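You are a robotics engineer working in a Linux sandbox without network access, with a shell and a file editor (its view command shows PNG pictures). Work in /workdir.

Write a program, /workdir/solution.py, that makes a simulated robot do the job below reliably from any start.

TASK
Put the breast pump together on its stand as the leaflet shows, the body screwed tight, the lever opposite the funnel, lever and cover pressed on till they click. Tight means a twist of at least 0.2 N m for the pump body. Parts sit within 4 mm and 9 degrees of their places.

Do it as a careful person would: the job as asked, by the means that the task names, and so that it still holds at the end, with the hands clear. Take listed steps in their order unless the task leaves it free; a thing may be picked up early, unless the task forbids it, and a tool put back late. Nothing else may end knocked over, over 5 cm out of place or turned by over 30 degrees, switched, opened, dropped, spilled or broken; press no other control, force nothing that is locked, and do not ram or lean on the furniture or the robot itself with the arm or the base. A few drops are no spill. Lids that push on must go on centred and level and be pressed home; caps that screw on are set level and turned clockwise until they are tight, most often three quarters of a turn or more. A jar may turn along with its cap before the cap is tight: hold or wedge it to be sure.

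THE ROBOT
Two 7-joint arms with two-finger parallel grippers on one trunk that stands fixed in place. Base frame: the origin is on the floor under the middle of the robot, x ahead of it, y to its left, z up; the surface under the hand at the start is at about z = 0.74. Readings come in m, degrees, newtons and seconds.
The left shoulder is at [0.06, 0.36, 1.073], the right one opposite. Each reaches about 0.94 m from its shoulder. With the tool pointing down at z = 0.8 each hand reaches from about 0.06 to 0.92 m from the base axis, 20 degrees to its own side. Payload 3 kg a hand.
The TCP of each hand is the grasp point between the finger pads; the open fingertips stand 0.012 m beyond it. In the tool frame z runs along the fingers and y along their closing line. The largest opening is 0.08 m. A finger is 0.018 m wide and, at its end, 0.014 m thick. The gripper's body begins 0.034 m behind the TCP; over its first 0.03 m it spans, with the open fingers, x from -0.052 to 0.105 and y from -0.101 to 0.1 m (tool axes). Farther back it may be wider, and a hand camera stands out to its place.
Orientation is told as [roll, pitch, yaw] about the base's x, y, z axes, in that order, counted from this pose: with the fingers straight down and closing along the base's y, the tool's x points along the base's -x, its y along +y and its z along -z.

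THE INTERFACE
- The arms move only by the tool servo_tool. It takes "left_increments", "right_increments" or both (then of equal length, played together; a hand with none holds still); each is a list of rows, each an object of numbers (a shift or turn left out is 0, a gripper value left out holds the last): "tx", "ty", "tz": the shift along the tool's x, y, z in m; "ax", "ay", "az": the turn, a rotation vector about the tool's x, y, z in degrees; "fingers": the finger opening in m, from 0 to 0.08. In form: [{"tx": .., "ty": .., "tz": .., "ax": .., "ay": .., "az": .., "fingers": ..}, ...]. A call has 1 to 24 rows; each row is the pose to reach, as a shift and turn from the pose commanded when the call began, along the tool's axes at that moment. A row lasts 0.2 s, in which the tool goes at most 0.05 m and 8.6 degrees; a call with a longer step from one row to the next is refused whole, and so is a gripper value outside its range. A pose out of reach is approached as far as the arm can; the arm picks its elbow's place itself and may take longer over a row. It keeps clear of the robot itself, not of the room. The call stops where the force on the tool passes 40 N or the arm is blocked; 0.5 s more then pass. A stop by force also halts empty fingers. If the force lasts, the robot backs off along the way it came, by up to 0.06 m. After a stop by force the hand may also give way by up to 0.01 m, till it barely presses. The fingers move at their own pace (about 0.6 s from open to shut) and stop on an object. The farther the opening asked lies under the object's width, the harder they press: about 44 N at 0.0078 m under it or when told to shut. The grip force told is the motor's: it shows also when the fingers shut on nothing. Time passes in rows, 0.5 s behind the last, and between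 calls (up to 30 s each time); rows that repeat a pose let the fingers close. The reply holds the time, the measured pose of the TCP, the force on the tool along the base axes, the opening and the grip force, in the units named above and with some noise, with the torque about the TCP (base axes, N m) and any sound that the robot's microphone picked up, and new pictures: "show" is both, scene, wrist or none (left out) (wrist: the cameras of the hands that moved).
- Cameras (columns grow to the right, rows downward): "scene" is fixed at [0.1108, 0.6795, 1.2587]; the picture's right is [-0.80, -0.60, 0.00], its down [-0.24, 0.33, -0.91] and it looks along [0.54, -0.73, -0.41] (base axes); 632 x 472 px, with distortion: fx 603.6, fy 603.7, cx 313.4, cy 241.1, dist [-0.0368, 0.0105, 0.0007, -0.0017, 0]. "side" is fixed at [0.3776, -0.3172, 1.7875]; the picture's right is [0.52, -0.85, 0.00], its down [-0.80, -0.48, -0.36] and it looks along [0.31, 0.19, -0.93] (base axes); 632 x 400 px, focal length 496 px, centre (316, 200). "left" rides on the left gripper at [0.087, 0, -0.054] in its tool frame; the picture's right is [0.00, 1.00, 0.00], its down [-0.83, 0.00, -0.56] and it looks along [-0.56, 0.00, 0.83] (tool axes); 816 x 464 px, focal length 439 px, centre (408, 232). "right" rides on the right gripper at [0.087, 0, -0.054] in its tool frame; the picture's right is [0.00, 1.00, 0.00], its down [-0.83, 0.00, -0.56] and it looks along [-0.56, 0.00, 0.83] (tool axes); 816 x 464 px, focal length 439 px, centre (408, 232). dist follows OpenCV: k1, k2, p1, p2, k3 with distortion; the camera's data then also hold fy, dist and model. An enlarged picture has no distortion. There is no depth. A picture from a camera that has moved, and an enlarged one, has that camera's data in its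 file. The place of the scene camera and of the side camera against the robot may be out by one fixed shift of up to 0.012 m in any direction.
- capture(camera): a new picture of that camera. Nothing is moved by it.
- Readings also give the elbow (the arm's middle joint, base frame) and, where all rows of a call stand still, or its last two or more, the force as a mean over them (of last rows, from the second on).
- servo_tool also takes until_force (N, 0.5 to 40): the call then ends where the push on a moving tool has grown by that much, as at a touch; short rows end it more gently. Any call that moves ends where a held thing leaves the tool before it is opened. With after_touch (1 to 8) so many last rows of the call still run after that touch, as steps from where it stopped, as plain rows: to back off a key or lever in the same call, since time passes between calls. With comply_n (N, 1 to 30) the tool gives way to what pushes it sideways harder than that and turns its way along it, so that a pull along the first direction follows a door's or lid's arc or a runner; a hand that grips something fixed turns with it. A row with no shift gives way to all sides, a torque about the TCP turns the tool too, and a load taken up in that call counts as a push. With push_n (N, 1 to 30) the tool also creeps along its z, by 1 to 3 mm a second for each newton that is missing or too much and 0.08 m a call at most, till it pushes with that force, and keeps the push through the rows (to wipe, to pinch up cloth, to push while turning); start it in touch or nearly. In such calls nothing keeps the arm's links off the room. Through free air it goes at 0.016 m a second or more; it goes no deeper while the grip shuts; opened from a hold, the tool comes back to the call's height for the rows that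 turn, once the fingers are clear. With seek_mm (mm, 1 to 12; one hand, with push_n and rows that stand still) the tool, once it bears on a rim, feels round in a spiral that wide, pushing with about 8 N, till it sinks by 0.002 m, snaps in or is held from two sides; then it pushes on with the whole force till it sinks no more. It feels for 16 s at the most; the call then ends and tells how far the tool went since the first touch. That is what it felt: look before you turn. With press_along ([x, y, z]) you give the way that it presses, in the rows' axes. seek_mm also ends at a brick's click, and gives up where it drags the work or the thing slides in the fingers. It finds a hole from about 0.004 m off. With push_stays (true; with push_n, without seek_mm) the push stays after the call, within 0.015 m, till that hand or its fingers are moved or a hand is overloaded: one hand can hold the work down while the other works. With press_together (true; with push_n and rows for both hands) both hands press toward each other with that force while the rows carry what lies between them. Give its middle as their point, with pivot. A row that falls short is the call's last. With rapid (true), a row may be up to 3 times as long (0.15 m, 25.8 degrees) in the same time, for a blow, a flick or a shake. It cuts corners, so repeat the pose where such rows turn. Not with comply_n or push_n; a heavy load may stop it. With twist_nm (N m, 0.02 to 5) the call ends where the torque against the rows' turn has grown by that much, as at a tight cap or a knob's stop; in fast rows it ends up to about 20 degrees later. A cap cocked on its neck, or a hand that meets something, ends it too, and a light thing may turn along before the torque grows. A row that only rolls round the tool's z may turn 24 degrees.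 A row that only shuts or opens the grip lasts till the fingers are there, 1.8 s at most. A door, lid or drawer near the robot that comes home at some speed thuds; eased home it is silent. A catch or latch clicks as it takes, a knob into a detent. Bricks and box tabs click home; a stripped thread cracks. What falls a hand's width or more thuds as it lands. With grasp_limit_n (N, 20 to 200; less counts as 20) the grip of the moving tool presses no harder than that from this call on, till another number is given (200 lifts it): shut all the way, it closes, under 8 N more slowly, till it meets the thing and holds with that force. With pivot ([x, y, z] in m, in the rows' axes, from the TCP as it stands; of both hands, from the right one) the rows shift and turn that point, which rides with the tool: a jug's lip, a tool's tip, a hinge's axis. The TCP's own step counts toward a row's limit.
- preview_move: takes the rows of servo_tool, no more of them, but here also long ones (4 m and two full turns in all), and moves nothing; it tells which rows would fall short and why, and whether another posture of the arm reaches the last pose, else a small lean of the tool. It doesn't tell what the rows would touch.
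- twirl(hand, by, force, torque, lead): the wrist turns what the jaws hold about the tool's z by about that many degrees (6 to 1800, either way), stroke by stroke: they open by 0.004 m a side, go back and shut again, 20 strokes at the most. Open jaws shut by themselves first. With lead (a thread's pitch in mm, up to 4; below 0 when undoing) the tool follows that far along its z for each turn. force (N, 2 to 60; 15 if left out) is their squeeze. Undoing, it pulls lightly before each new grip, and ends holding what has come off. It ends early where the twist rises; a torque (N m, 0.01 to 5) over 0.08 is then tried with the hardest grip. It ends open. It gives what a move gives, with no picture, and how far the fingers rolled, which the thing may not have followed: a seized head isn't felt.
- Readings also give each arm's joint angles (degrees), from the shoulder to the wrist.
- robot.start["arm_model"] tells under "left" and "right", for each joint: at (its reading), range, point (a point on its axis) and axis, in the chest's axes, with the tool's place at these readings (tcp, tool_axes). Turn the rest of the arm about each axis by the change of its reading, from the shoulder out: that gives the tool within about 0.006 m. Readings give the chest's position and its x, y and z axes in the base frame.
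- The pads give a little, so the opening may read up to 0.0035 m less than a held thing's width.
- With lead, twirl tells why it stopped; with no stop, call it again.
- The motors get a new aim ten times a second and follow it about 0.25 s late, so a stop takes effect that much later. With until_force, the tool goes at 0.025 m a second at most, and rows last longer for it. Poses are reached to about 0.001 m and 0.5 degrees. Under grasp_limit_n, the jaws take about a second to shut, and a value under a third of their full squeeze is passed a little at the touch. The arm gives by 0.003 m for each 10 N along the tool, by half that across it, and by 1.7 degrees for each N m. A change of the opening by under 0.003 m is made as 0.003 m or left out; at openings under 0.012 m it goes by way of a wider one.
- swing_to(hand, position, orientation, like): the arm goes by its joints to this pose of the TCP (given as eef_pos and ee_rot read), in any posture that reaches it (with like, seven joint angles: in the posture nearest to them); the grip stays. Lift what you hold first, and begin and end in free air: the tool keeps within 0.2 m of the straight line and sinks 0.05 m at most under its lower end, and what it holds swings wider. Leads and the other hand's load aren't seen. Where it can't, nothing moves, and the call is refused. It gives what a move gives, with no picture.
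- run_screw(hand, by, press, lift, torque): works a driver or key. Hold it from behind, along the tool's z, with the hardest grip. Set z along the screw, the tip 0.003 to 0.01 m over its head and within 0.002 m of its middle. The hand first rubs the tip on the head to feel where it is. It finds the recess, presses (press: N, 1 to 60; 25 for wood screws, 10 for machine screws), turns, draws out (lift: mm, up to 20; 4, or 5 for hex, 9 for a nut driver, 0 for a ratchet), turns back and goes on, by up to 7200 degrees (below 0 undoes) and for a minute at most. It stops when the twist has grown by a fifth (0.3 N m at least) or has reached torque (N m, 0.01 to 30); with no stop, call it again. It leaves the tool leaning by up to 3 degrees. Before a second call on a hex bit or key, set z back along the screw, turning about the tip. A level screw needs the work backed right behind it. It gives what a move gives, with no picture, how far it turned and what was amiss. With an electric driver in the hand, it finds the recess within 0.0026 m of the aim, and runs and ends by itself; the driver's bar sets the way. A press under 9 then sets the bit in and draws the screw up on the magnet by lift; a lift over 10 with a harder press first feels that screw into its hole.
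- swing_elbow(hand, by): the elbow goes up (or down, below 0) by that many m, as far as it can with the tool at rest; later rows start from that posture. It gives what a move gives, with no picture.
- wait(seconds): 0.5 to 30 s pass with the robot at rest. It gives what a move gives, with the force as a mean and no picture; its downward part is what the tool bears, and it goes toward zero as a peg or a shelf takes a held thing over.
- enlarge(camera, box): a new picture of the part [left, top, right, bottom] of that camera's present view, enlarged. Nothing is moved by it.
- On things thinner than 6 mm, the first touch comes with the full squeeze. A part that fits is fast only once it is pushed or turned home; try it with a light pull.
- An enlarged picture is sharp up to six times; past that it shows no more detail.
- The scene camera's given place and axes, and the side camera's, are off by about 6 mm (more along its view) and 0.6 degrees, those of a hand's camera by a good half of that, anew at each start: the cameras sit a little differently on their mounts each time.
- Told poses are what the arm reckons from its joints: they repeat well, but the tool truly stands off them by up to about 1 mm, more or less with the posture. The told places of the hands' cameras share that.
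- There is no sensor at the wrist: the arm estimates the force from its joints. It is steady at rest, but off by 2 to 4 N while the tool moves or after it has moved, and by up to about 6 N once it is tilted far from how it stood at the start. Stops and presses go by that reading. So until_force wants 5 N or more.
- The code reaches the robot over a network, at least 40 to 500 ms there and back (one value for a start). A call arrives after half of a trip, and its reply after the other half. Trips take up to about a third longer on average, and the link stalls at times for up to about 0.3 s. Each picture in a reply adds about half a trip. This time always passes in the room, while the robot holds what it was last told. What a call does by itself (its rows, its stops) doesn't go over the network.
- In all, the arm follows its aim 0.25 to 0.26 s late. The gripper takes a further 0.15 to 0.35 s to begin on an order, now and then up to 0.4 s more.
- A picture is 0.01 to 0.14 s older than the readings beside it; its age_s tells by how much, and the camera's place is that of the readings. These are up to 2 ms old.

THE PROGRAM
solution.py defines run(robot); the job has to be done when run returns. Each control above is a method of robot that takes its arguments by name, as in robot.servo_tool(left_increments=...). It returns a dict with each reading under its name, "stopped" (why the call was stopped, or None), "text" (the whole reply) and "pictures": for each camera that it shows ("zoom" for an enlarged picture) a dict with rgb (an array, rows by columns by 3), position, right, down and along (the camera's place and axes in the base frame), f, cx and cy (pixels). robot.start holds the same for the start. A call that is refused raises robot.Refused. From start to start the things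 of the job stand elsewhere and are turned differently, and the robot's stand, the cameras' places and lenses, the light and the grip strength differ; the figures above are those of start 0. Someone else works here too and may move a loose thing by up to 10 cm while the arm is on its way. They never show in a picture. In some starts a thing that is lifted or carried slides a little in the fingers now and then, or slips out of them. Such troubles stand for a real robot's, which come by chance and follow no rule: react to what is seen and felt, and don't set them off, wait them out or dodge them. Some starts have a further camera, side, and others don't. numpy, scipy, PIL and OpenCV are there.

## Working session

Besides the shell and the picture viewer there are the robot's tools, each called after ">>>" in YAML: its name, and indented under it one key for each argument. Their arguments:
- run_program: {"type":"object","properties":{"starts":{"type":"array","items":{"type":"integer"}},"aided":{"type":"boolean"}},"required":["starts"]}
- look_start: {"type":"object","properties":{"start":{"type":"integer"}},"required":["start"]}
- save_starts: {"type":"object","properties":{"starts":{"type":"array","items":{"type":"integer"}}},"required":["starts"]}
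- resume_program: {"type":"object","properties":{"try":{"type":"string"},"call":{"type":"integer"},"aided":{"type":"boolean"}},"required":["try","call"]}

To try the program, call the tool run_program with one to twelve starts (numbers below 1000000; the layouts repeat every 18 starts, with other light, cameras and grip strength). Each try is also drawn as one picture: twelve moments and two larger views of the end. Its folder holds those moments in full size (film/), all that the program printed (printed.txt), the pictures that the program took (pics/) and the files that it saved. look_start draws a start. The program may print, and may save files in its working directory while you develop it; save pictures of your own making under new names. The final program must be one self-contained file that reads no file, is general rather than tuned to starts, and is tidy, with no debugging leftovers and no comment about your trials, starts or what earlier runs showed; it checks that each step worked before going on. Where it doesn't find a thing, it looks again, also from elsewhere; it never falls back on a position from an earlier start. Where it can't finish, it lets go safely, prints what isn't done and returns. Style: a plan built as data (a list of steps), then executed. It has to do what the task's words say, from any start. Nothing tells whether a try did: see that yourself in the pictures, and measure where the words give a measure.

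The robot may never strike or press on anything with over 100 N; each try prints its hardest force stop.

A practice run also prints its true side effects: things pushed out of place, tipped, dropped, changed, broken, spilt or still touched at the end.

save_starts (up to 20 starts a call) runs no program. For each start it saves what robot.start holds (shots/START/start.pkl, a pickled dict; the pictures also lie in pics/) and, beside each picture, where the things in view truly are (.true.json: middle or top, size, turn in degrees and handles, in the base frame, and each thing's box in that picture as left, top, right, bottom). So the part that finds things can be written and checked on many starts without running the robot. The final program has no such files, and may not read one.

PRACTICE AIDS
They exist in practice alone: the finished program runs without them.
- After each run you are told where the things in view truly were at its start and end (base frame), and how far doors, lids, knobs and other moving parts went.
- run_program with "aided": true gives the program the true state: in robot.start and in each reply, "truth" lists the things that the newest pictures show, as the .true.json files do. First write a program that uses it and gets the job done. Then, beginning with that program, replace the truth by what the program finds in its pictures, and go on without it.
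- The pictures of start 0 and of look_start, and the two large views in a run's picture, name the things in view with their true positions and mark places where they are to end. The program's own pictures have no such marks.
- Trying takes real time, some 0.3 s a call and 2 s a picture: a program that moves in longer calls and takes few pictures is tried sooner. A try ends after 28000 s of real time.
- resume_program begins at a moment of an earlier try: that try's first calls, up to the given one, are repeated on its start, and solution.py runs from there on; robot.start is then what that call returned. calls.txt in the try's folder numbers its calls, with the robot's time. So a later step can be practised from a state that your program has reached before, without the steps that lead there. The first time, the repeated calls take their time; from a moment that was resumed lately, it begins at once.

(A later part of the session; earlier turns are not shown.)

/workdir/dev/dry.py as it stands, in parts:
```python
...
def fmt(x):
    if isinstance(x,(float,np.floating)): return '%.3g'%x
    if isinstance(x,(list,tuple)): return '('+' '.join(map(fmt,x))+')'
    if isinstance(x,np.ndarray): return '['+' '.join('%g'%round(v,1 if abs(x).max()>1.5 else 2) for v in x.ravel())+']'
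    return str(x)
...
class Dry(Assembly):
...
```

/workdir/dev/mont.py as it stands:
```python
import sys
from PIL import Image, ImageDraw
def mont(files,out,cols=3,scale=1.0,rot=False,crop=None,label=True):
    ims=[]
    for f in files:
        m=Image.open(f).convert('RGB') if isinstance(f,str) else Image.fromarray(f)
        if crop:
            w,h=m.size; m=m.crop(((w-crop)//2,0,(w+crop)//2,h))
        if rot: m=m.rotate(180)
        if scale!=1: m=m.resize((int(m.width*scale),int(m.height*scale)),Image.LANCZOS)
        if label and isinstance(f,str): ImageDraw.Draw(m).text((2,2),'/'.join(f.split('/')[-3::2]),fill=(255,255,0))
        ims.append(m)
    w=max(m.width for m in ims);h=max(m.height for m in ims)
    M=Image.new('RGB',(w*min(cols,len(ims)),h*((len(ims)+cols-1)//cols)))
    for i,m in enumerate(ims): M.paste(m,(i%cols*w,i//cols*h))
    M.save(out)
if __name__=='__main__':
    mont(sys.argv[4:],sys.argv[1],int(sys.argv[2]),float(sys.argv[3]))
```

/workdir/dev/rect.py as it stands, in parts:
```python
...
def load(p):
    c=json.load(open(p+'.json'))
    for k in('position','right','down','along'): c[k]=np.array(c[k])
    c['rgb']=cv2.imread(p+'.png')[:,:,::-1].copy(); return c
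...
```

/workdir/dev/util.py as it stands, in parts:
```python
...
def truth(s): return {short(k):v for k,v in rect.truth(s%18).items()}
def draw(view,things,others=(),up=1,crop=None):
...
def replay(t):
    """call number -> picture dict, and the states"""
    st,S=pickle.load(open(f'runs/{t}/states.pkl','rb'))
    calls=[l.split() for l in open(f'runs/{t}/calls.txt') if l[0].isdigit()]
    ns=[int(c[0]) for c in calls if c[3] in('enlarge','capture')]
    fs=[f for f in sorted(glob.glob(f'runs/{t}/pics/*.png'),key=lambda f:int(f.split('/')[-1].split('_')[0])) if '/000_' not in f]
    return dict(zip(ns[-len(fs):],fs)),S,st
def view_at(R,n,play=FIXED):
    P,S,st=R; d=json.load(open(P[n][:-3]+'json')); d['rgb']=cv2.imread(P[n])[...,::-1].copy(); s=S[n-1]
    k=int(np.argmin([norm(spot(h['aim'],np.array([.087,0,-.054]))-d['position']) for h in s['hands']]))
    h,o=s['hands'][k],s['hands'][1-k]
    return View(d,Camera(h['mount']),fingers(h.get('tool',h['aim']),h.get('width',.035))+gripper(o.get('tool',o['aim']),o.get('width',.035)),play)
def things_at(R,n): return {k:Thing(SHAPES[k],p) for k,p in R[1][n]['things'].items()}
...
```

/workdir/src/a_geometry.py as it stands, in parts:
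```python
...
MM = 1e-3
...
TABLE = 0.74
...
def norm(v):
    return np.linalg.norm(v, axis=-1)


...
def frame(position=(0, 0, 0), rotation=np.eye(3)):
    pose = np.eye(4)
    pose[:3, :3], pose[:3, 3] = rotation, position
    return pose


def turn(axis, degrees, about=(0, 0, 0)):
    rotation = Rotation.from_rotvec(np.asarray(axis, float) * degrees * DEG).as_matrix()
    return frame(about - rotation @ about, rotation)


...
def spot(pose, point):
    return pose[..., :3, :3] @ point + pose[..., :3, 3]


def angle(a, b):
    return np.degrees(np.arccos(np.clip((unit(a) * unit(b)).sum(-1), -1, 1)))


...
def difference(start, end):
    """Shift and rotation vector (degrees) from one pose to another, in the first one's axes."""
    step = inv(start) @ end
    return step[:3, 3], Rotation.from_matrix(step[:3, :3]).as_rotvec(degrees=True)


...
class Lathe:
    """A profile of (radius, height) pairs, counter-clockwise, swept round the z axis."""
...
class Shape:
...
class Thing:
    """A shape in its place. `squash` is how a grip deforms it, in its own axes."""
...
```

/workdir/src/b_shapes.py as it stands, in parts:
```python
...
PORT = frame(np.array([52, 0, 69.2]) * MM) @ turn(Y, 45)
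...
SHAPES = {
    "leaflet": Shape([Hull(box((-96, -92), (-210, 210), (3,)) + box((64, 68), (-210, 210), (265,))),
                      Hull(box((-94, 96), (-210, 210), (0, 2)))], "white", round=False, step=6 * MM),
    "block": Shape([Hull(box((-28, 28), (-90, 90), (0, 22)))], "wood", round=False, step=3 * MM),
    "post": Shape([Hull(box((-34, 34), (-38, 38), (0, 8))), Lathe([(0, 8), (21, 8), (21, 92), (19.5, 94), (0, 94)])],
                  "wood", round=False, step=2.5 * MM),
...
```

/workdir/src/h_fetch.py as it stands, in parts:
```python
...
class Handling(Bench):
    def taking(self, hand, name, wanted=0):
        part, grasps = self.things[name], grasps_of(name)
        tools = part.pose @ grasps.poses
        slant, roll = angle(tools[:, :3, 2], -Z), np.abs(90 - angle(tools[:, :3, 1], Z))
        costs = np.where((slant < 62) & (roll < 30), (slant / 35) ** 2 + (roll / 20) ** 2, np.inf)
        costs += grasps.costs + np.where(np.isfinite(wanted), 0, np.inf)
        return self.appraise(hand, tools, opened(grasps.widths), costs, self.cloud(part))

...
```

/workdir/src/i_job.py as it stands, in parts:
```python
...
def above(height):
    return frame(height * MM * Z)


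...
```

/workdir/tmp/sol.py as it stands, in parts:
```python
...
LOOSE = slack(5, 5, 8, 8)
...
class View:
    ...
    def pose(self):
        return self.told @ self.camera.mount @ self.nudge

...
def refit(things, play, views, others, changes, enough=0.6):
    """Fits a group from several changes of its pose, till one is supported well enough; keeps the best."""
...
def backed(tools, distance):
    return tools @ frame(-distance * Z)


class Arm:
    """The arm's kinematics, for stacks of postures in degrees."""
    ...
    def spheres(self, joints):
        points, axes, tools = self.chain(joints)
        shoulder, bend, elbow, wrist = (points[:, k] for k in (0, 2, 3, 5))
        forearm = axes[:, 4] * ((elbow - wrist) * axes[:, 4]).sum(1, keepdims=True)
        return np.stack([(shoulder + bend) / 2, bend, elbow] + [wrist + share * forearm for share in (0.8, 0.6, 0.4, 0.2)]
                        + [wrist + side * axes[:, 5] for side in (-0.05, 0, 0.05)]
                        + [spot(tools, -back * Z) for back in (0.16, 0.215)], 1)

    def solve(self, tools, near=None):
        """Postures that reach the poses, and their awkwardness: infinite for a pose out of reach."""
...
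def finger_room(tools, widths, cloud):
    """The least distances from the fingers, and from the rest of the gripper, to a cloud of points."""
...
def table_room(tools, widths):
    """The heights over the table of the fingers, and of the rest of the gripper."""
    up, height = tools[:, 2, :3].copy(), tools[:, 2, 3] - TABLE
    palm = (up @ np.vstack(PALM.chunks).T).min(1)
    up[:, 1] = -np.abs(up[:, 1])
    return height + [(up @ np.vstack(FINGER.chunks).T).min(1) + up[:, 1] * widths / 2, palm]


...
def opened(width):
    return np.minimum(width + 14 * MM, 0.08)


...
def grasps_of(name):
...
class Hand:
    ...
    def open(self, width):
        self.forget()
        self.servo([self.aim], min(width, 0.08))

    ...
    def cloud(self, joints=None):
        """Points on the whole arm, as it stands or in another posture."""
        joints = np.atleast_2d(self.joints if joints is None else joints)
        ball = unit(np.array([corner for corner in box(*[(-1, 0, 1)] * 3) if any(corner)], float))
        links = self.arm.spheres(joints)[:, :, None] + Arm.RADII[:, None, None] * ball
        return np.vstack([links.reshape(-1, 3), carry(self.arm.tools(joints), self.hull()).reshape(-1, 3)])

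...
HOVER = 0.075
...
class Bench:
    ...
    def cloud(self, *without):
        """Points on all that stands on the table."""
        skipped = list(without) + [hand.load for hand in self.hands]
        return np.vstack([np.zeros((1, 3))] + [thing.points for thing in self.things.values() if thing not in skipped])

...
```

View /workdir/tmp/a.png

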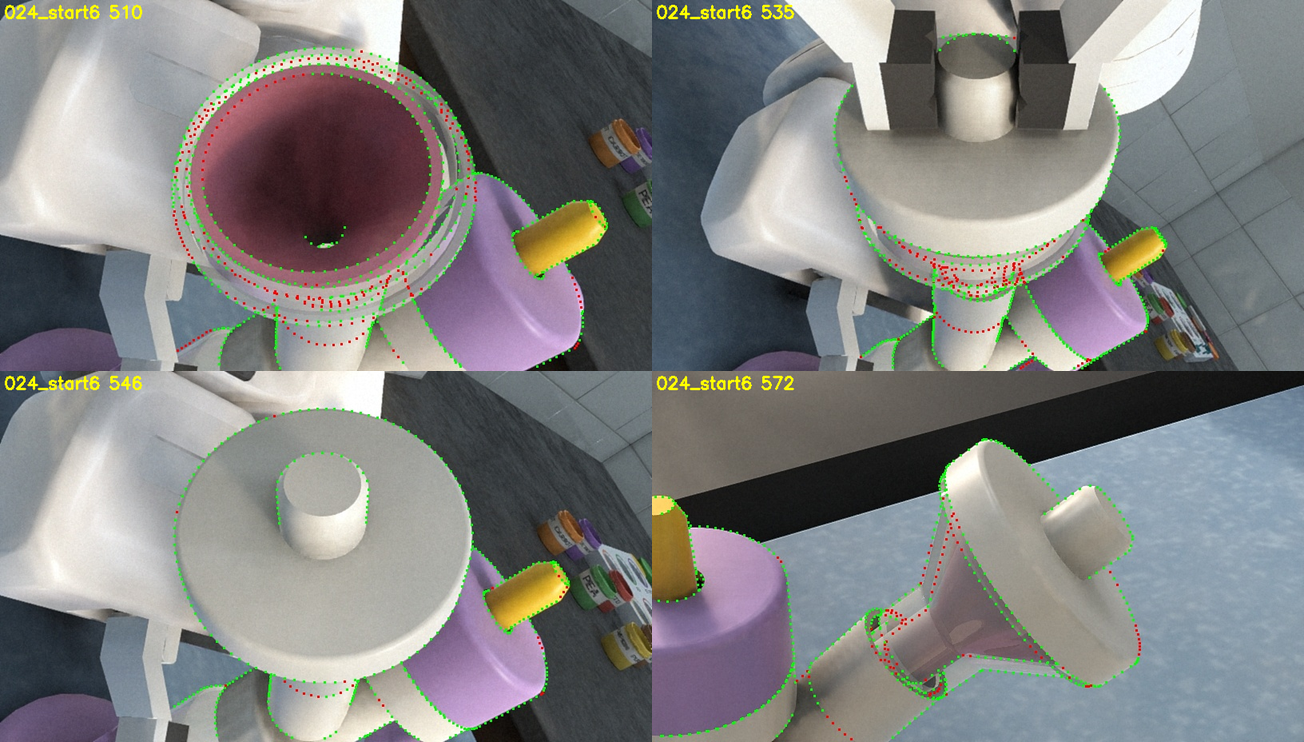

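```bash
cd /workdir && cat > dev/x2.py <<'E'
from dry import *
ims=[]
for n,name in ((1,'lever'),(11,'lever'),(9,'body')):
    j=Dry(n); t=j.things[name]; g=grasps_of(name)
    print(n,name,t.centre*1000,t.pose[:3,2],t.pose[:3,0],'post',j.things['post'].centre*1000)
    if name=='lever':
        for p in ('stand','bottle','valve','body','diaphragm','stem'): del j.things[p]
    for h in j.hands:
        J,c=j.taking(h,name); ks=[k for k in np.argsort(c)[:6] if np.isfinite(c[k])]
        print(' ',h.name,np.isfinite(c).sum(),[(round(c[k],1),g.widths[k],fmt(g.poses[k][:3,3]*1000),fmt(g.poses[k][:3,2])) for k in ks])
    im=np.full((500,500,3),255,np.uint8)
    for k,o in j.things.items():
        for p in o.points:
            q=(250-(p-t.centre)[1::-1]*1400).astype(int)
            if (q>0).all() and (q<499).all(): im[q[1]:q[1]+2,q[0]:q[0]+2]=(255,0,0) if o is t else (0,int(min(255,(p[2]-.74)*2000)),200)
    ims.append(im)
mont(ims,'tmp/a.png',3,1)
E
rm -f tmp/a.png; python3 dev/x2.py
```

```text
1 lever [ 711.   -214.    760.88] [ 0.67  0.74 -0.05] [ 0.71 -0.62  0.33] post [ 646. -173.  787.]
  left 0 []
  right 2 [(np.float64(1.4), np.float64(0.051000000000000004), '[1.7 -3 11]', '[-0.5 0.87 0]'), (np.float64(1.7), np.float64(0.051000000000000004), '[3.5 -6.1 11]', '[-0.5 0.87 0]')]
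11 lever [ 853.   -254.    760.88] [-0.68 -0.73 -0.05] [-0.7   0.63  0.33] post [ 740. -220.  787.]
  left 0 []
  right 0 []
9 body [938.   340.   761.11] [0.29 0.96 0.  ] [ 0.93 -0.28 -0.23] post [ 740. -220.  787.]
  left 0 []
  right 0 []
```

View /workdir/tmp/a.png

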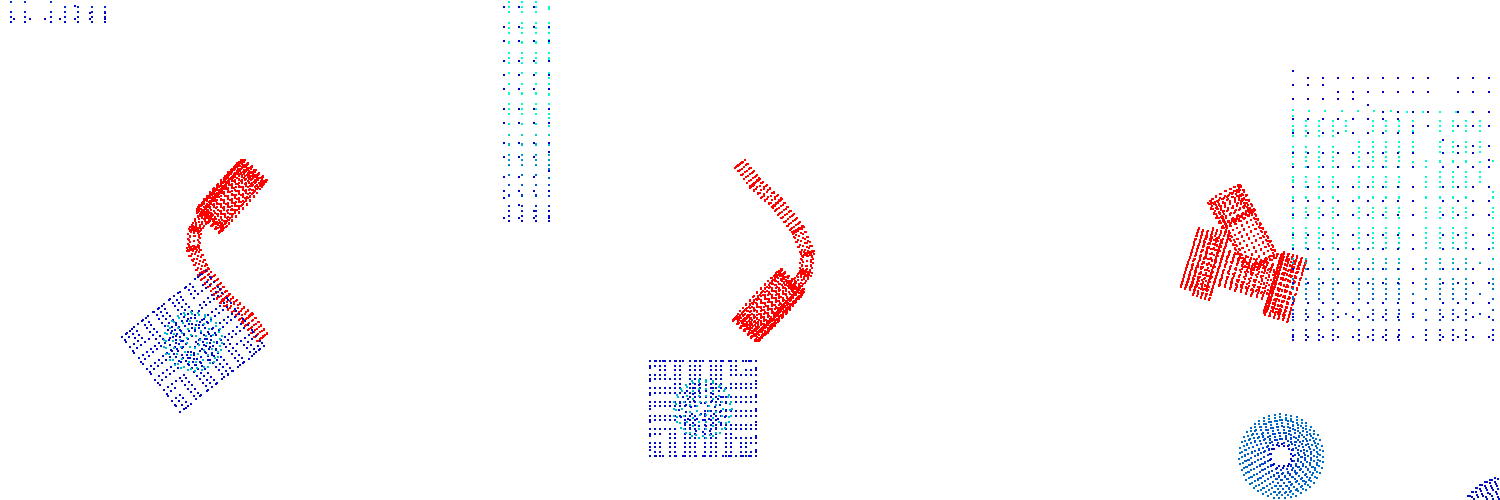

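```bash
cd /workdir && cat > dev/x2.py <<'E'
from dry import *
print([ (k,v['centre'],v['yaw']) for k,v in truth(9).items() if k in('leaflet','body')], 'leaflet' in pickle.load(open('tmp/layouts.pkl','rb'))[9])
for n,name,hi in ((11,'lever',1),(9,'body',0)):
    j=Dry(n); t=j.things[name]; g=grasps_of(name); h=j.hands[hi]
    print(h.arm.low,h.arm.high)
    if name=='lever':
        for p in ('stand','bottle','valve','body','diaphragm','stem'): del j.things[p]
    tools=t.pose@g.poses; sl=angle(tools[:,:3,2],-Z); ro=np.abs(90-angle(tools[:,:3,1],Z))
    ok=np.flatnonzero((sl<70)&(ro<45)); tools=tools[ok]; op=opened(g.widths[ok])
    tr=table_room(tools,op); J,c=h.arm.solve(tools); c2=h.arm.solve(backed(tools,HOVER),J)[1]
    fr=np.min([finger_room(backed(tools,b),op,j.cloud(t)) for b in (0,.02,.045)],0)
    sp=h.arm.spheres(J); ar=(np.minimum(cKDTree(j.cloud(t)).query(sp)[0],sp[...,2]-TABLE)-Arm.RADII).min(1)
    print(len(ok),np.isfinite(c).sum())
    for i in [i for i in np.argsort(sl[ok]) if np.isfinite(c[i])][:24]: print('w%.0f'%(g.widths[ok[i]]*1000),fmt(g.poses[ok[i]][:3,3]*1000),'sl%.0f ro%.0f'%(sl[ok[i]],ro[ok[i]]),'table',fmt(tr[:,i]*1000),'ik %.1f %.1f j4 %.0f'%(c[i],c2[i],J[i,3]),'room',fmt(fr[:,i]*1000),'arm %.0f'%(ar[i]*1000))
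E
python3 dev/x2.py; python3 -c "
import pickle;st=pickle.load(open('/workdir/shots/9/start.pkl','rb'));print(st['arm_model']['left']['range'],st['chest position'],st['chest axes'])"; rm -f tmp/a.png; cd dev; python3 -c "
from mont import mont
import cv2,glob
mont([cv2.imread(f'../shots/{n}/pics/000_scene.png')[...,::-1] for n in (9,11)],'../tmp/a.png',2,1.1)"
```

```text
[('body', [0.938, 0.34, 0.76], 163.0)] False
[-158.  -93. -158.   40. -158.  -27. -203.] [158.  93. 158. 168. 158. 173. 113.]
1116 255
w8 [-40.2 -7.5 10.5] sl1 ro1 table [7.1 51.6] ik 1.1 0.7 j4 51 room [26.6 27.4] arm 73
w8 [-41.2 -4.7 10.7] sl1 ro1 table [4.1 48.6] ik 1.2 0.7 j4 50 room [26.6 27.4] arm 70
w8 [-41.2 -4.7 10.7] sl1 ro1 table [4.1 48.6] ik 1.5 1.0 j4 50 room [26.6 36.3] arm 70
w8 [-40.2 -7.5 10.5] sl1 ro1 table [7.1 51.6] ik 1.5 1.0 j4 51 room [26.6 36.3] arm 73
w51 [0.9 -3.4 11] sl5 ro4 table [13.5 54.5] ik 0.4 0.3 j4 65 room [8.7 -21.7] arm 72
w51 [1.8 -6.8 11] sl5 ro4 table [17 58] ik 0.4 0.3 j4 65 room [8.9 -20.4] arm 75
w8 [-50.3 -7.5 -0] sl10 ro4 table [2.2 40.6] ik 3.2 2.8 j4 55 room [26.6 22.8] arm 67
w8 [-51.3 -4.7 -0.4] sl10 ro4 table [-0.8 37.6] ik 3.2 2.8 j4 55 room [26.6 22.6] arm 64
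w8 [-50.3 -7.5 -0] sl10 ro4 table [2.2 40.6] ik 0.8 0.3 j4 55 room [26.6 22.8] arm 67
w8 [-51.3 -4.7 -0.4] sl10 ro4 table [-0.8 37.6] ik 0.8 0.3 j4 55 room [26.6 22.6] arm 64
w51 [3.5 -6.1 11] sl11 ro10 table [12.2 46.9] ik 0.2 0.1 j4 78 room [-5.1 -24.6] arm 51
w51 [1.8 -3 11] sl11 ro10 table [8.7 43.5] ik 0.2 0.1 j4 78 room [-5.1 -25.2] arm 48
w8 [-57.1 -6.9 -39.2] sl13 ro11 table [-1.5 27.1] ik 2.6 0.4 j4 41 room [26.6 9] arm 44
w8 [-41.9 -4.8 11.7] sl14 ro14 table [-1.2 25.8] ik 0.8 0.4 j4 56 room [26.6 29.1] arm 83
w8 [-41.3 -7.7 12.2] sl14 ro14 table [1.7 28.7] ik 0.8 0.4 j4 56 room [26.6 29.5] arm 86
w8 [-41.3 -7.7 12.2] sl14 ro14 table [1.7 28.7] ik 1.2 0.9 j4 56 room [26.6 40.7] arm 86
w8 [-41.9 -4.8 11.7] sl14 ro14 table [-1.2 25.8] ik 1.3 0.9 j4 56 room [26.6 40.7] arm 83
w8 [-48.6 -6.7 -0.8] sl14 ro11 table [-0.9 27.5] ik 1.6 1.2 j4 63 room [26.6 15.4] arm 41
w8 [-50.3 -4.2 -0.9] sl14 ro11 table [-3.8 24.6] ik 1.6 1.2 j4 62 room [26.6 15.4] arm 38
w8 [-50.3 -4.2 -0.9] sl14 ro11 table [-3.8 24.6] ik 0.5 0.2 j4 62 room [26.6 15.4] arm 38
w8 [-48.6 -6.7 -0.8] sl14 ro11 table [-0.9 27.5] ik 0.5 0.2 j4 63 room [26.6 15.4] arm 41
w8 [-39.1 -6.7 9] sl16 ro16 table [0.9 25] ik 3.0 2.0 j4 40 room [26.6 31.6] arm 60
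w8 [-39.1 -6.7 9] sl16 ro16 table [0.9 25] ik 2.7 1.8 j4 40 room [26.6 12.4] arm 60
w8 [-58.1 -4.7 -23.9] sl16 ro5 table [-2.6 31.8] ik 2.6 0.6 j4 40 room [26.6 17.1] arm 65
[-158.  -93. -158.   40. -158.  -27. -203.] [158.  93. 158. 168. 158. 173. 113.]
680 44
w47 [-3.4 -5.9 6.7] sl22 ro17 table [6.2 30.2] ik 3.1 1.0 j4 41 room [-4.2 -24.7] arm 56
w47 [-3.4 -5.9 6.7] sl22 ro17 table [6.2 30.2] ik 2.6 0.5 j4 41 room [-4.2 -24.5] arm 56
w47 [-4.9 -4.9 8.5] sl32 ro32 table [-2.4 7.5] ik 1.1 0.6 j4 59 room [-5 -22.4] arm 55
w47 [-2.5 -2.5 8.5] sl32 ro32 table [-5.4 4.6] ik 1.2 0.6 j4 58 room [-6.5 -22.6] arm 52
w26 [-2.5 -2.5 35] sl32 ro32 table [0.1 4.6] ik 1.4 0.6 j4 53 room [14.9 -5.4] arm 53
w26 [-4.9 -4.9 35] sl32 ro32 table [3.1 7.5] ik 1.3 0.6 j4 55 room [14.9 -4.7] arm 56
w50 [-2.5 -2.5 66] sl32 ro32 table [-6.2 4.6] ik 2.1 0.6 j4 46 room [26.6 18.8] arm 58
w50 [-4.9 -4.9 66] sl32 ro32 table [-3.2 7.5] ik 1.9 0.6 j4 48 room [26.6 19] arm 61
w50 [-2.5 -2.5 64] sl32 ro32 table [-6.2 4.6] ik 2.1 0.6 j4 47 room [26.6 16.8] arm 57
w50 [-4.9 -4.9 64] sl32 ro32 table [-3.2 7.5] ik 1.8 0.6 j4 49 room [26.6 17] arm 60
w50 [-2.5 -2.5 64] sl32 ro32 table [-6.2 4.6] ik 1.9 0.6 j4 47 room [26.6 10.1] arm 57
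w26 [-2.5 -2.5 35] sl32 ro32 table [0.1 4.6] ik 1.3 0.5 j4 53 room [14.9 -5.4] arm 53
w50 [-4.9 -4.9 64] sl32 ro32 table [-3.2 7.5] ik 1.7 0.6 j4 49 room [26.6 12.8] arm 60
w26 [-4.9 -4.9 35] sl32 ro32 table [3.1 7.5] ik 1.2 0.5 j4 55 room [14.9 -4.7] arm 56
w47 [-2.5 -2.5 8.5] sl32 ro32 table [-5.4 4.6] ik 1.0 0.5 j4 58 room [-6.5 -22.2] arm 52
w47 [-4.9 -4.9 8.5] sl32 ro32 table [-2.4 7.5] ik 1.0 0.5 j4 59 room [-5 -22] arm 55
w50 [-2.5 -2.5 66] sl32 ro32 table [-6.2 4.6] ik 2.0 0.6 j4 46 room [26.6 10.1] arm 58
w50 [-4.9 -4.9 66] sl32 ro32 table [-3.2 7.5] ik 1.7 0.6 j4 48 room [26.6 12.8] arm 61
w47 [-4.8 -4.8 6.7] sl35 ro32 table [-3.8 2.4] ik 1.6 1.4 j4 62 room [-5.6 -24.7] arm 47
w50 [-2.4 -2.4 65.1] sl35 ro32 table [-7.5 -0.5] ik 1.4 0.5 j4 51 room [23.3 0.6] arm 30
w47 [-2.4 -2.4 7.6] sl35 ro32 table [-6.7 -0.5] ik 1.7 1.4 j4 60 room [-5.4 -25] arm 44
w47 [-4.8 -4.8 10.3] sl35 ro32 table [-3.8 2.4] ik 1.6 0.6 j4 50 room [0.4 -11.6] arm 63
w50 [-2.4 -2.4 65.1] sl35 ro32 table [-7.5 -0.5] ik 1.9 1.0 j4 51 room [23.3 0.8] arm 30
w47 [-2.4 -2.4 9.4] sl35 ro32 table [-6.7 -0.5] ik 1.8 0.7 j4 48 room [0.7 -12.2] arm 60
[[-164.0, 164.0], [-99.0, 99.0], [-164.0, 164.0], [6.0, 174.0], [-164.0, 164.0], [-33.0, 179.0], [-209.0, 119.0]] [-0.0001, 0.0, 1.0732] [[1.0, 0.0004, 0.0], [-0.0004, 1.0, 0.0], [0.0, 0.0, 1.0]]
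```

View /workdir/tmp/a.png

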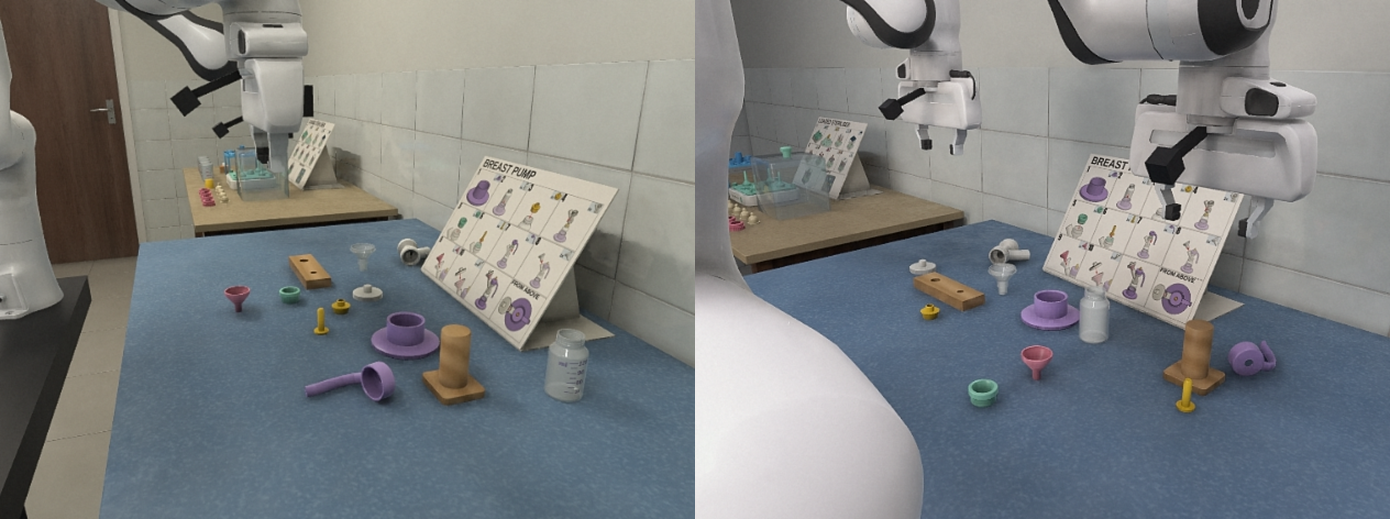

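```bash
cd /workdir && cat > dev/x2.py <<'E'
from util import *
F=SHAPES['funnel']
prof=[(7.4, 0), (8.5, 0), (9.8, 2), (9.8, 18), (12.5, 18), (12.5, 30.5), (27.9, 51), (29.9, 51),(29.9, 53), (27.9, 53), (27.9, 59), (26, 59), (26, 53), (7.4, 29)]
p2=prof[:-2]+[(26,51.5),(10,30.5),(10,18),(7.4,18)]
V={'clear':Shape([Lathe(prof)],'white',clear=True),'opaque':Shape([Lathe(prof)],'white'),'op2':Shape([Lathe(p2)],'white'),'cl2':Shape([Lathe(p2)],'white',clear=True)}
SAG=PORT@frame((1.3*MM,0,1.1*MM))@turn(Y,5.5)@above(-18)
ims=[]
for t,ns in (('020_start6',(399,405,416,427)),('021_start6',(450,457,464,472)),('023_start6',(469,497))):
    R=replay(t)
    for n in ns:
        out=[]
        for k,sh in V.items():
            v=view_at(R,n); T=things_at(R,n); 
            p0=T['body'].pose@SAG if n>420 else T['funnel'].pose
            f=T['funnel']=Thing(sh,p0)
            s=refit([f],LOOSE,[v],T.values(),[np.eye(4)]); d=difference(p0,f.pose)
            out.append('%s %.2f d%.1f a%.1f'%(k,s,norm(f.centre-spot(p0,sh.centre))*1000,angle(p0[:3,2],f.pose[:3,2])))
            if k=='op2' and n in (399,405,416,469,472,497): ims.append(draw(v,[f],T.values(),2,520)[::-1,::-1])
        print(t,n,' | '.join(out))
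mont(ims,'tmp/a.png',3,1)
E
rm -f tmp/a.png; python3 dev/x2.py
```

```text
020_start6 399 clear 0.53 d0.2 a0.1 | opaque 0.67 d0.1 a0.1 | op2 0.63 d0.1 a0.1 | cl2 0.51 d0.2 a0.1
020_start6 405 clear 0.54 d0.0 a0.0 | opaque 0.64 d0.0 a0.0 | op2 0.64 d0.0 a0.0 | cl2 0.51 d0.0 a0.0
020_start6 416 clear 0.49 d0.0 a0.0 | opaque 0.59 d0.0 a0.0 | op2 0.59 d0.0 a0.0 | cl2 0.47 d0.0 a0.0
020_start6 427 clear 0.44 d1.0 a1.3 | opaque 0.55 d1.0 a1.3 | op2 0.51 d1.0 a1.3 | cl2 0.42 d1.1 a1.2
021_start6 450 clear 0.42 d0.4 a0.6 | opaque 0.55 d0.7 a1.3 | op2 0.55 d0.7 a1.3 | cl2 0.42 d0.4 a0.5
021_start6 457 clear 0.37 d0.7 a0.5 | opaque 0.54 d0.5 a0.4 | op2 0.54 d0.5 a0.4 | cl2 0.35 d0.6 a0.5
021_start6 464 clear 0.32 d1.0 a0.4 | opaque 0.39 d0.9 a0.3 | op2 0.39 d0.9 a0.3 | cl2 0.32 d1.1 a0.4
021_start6 472 clear 0.44 d0.5 a0.5 | opaque 0.53 d0.5 a0.6 | op2 0.53 d0.5 a0.6 | cl2 0.43 d0.5 a0.5
023_start6 469 clear 0.44 d0.7 a0.9 | opaque 0.55 d0.8 a0.7 | op2 0.50 d0.8 a0.7 | cl2 0.41 d0.9 a0.7
023_start6 497 clear 0.42 d0.4 a0.8 | opaque 0.51 d0.4 a0.6 | op2 0.47 d0.4 a0.7 | cl2 0.40 d0.4 a0.8
```

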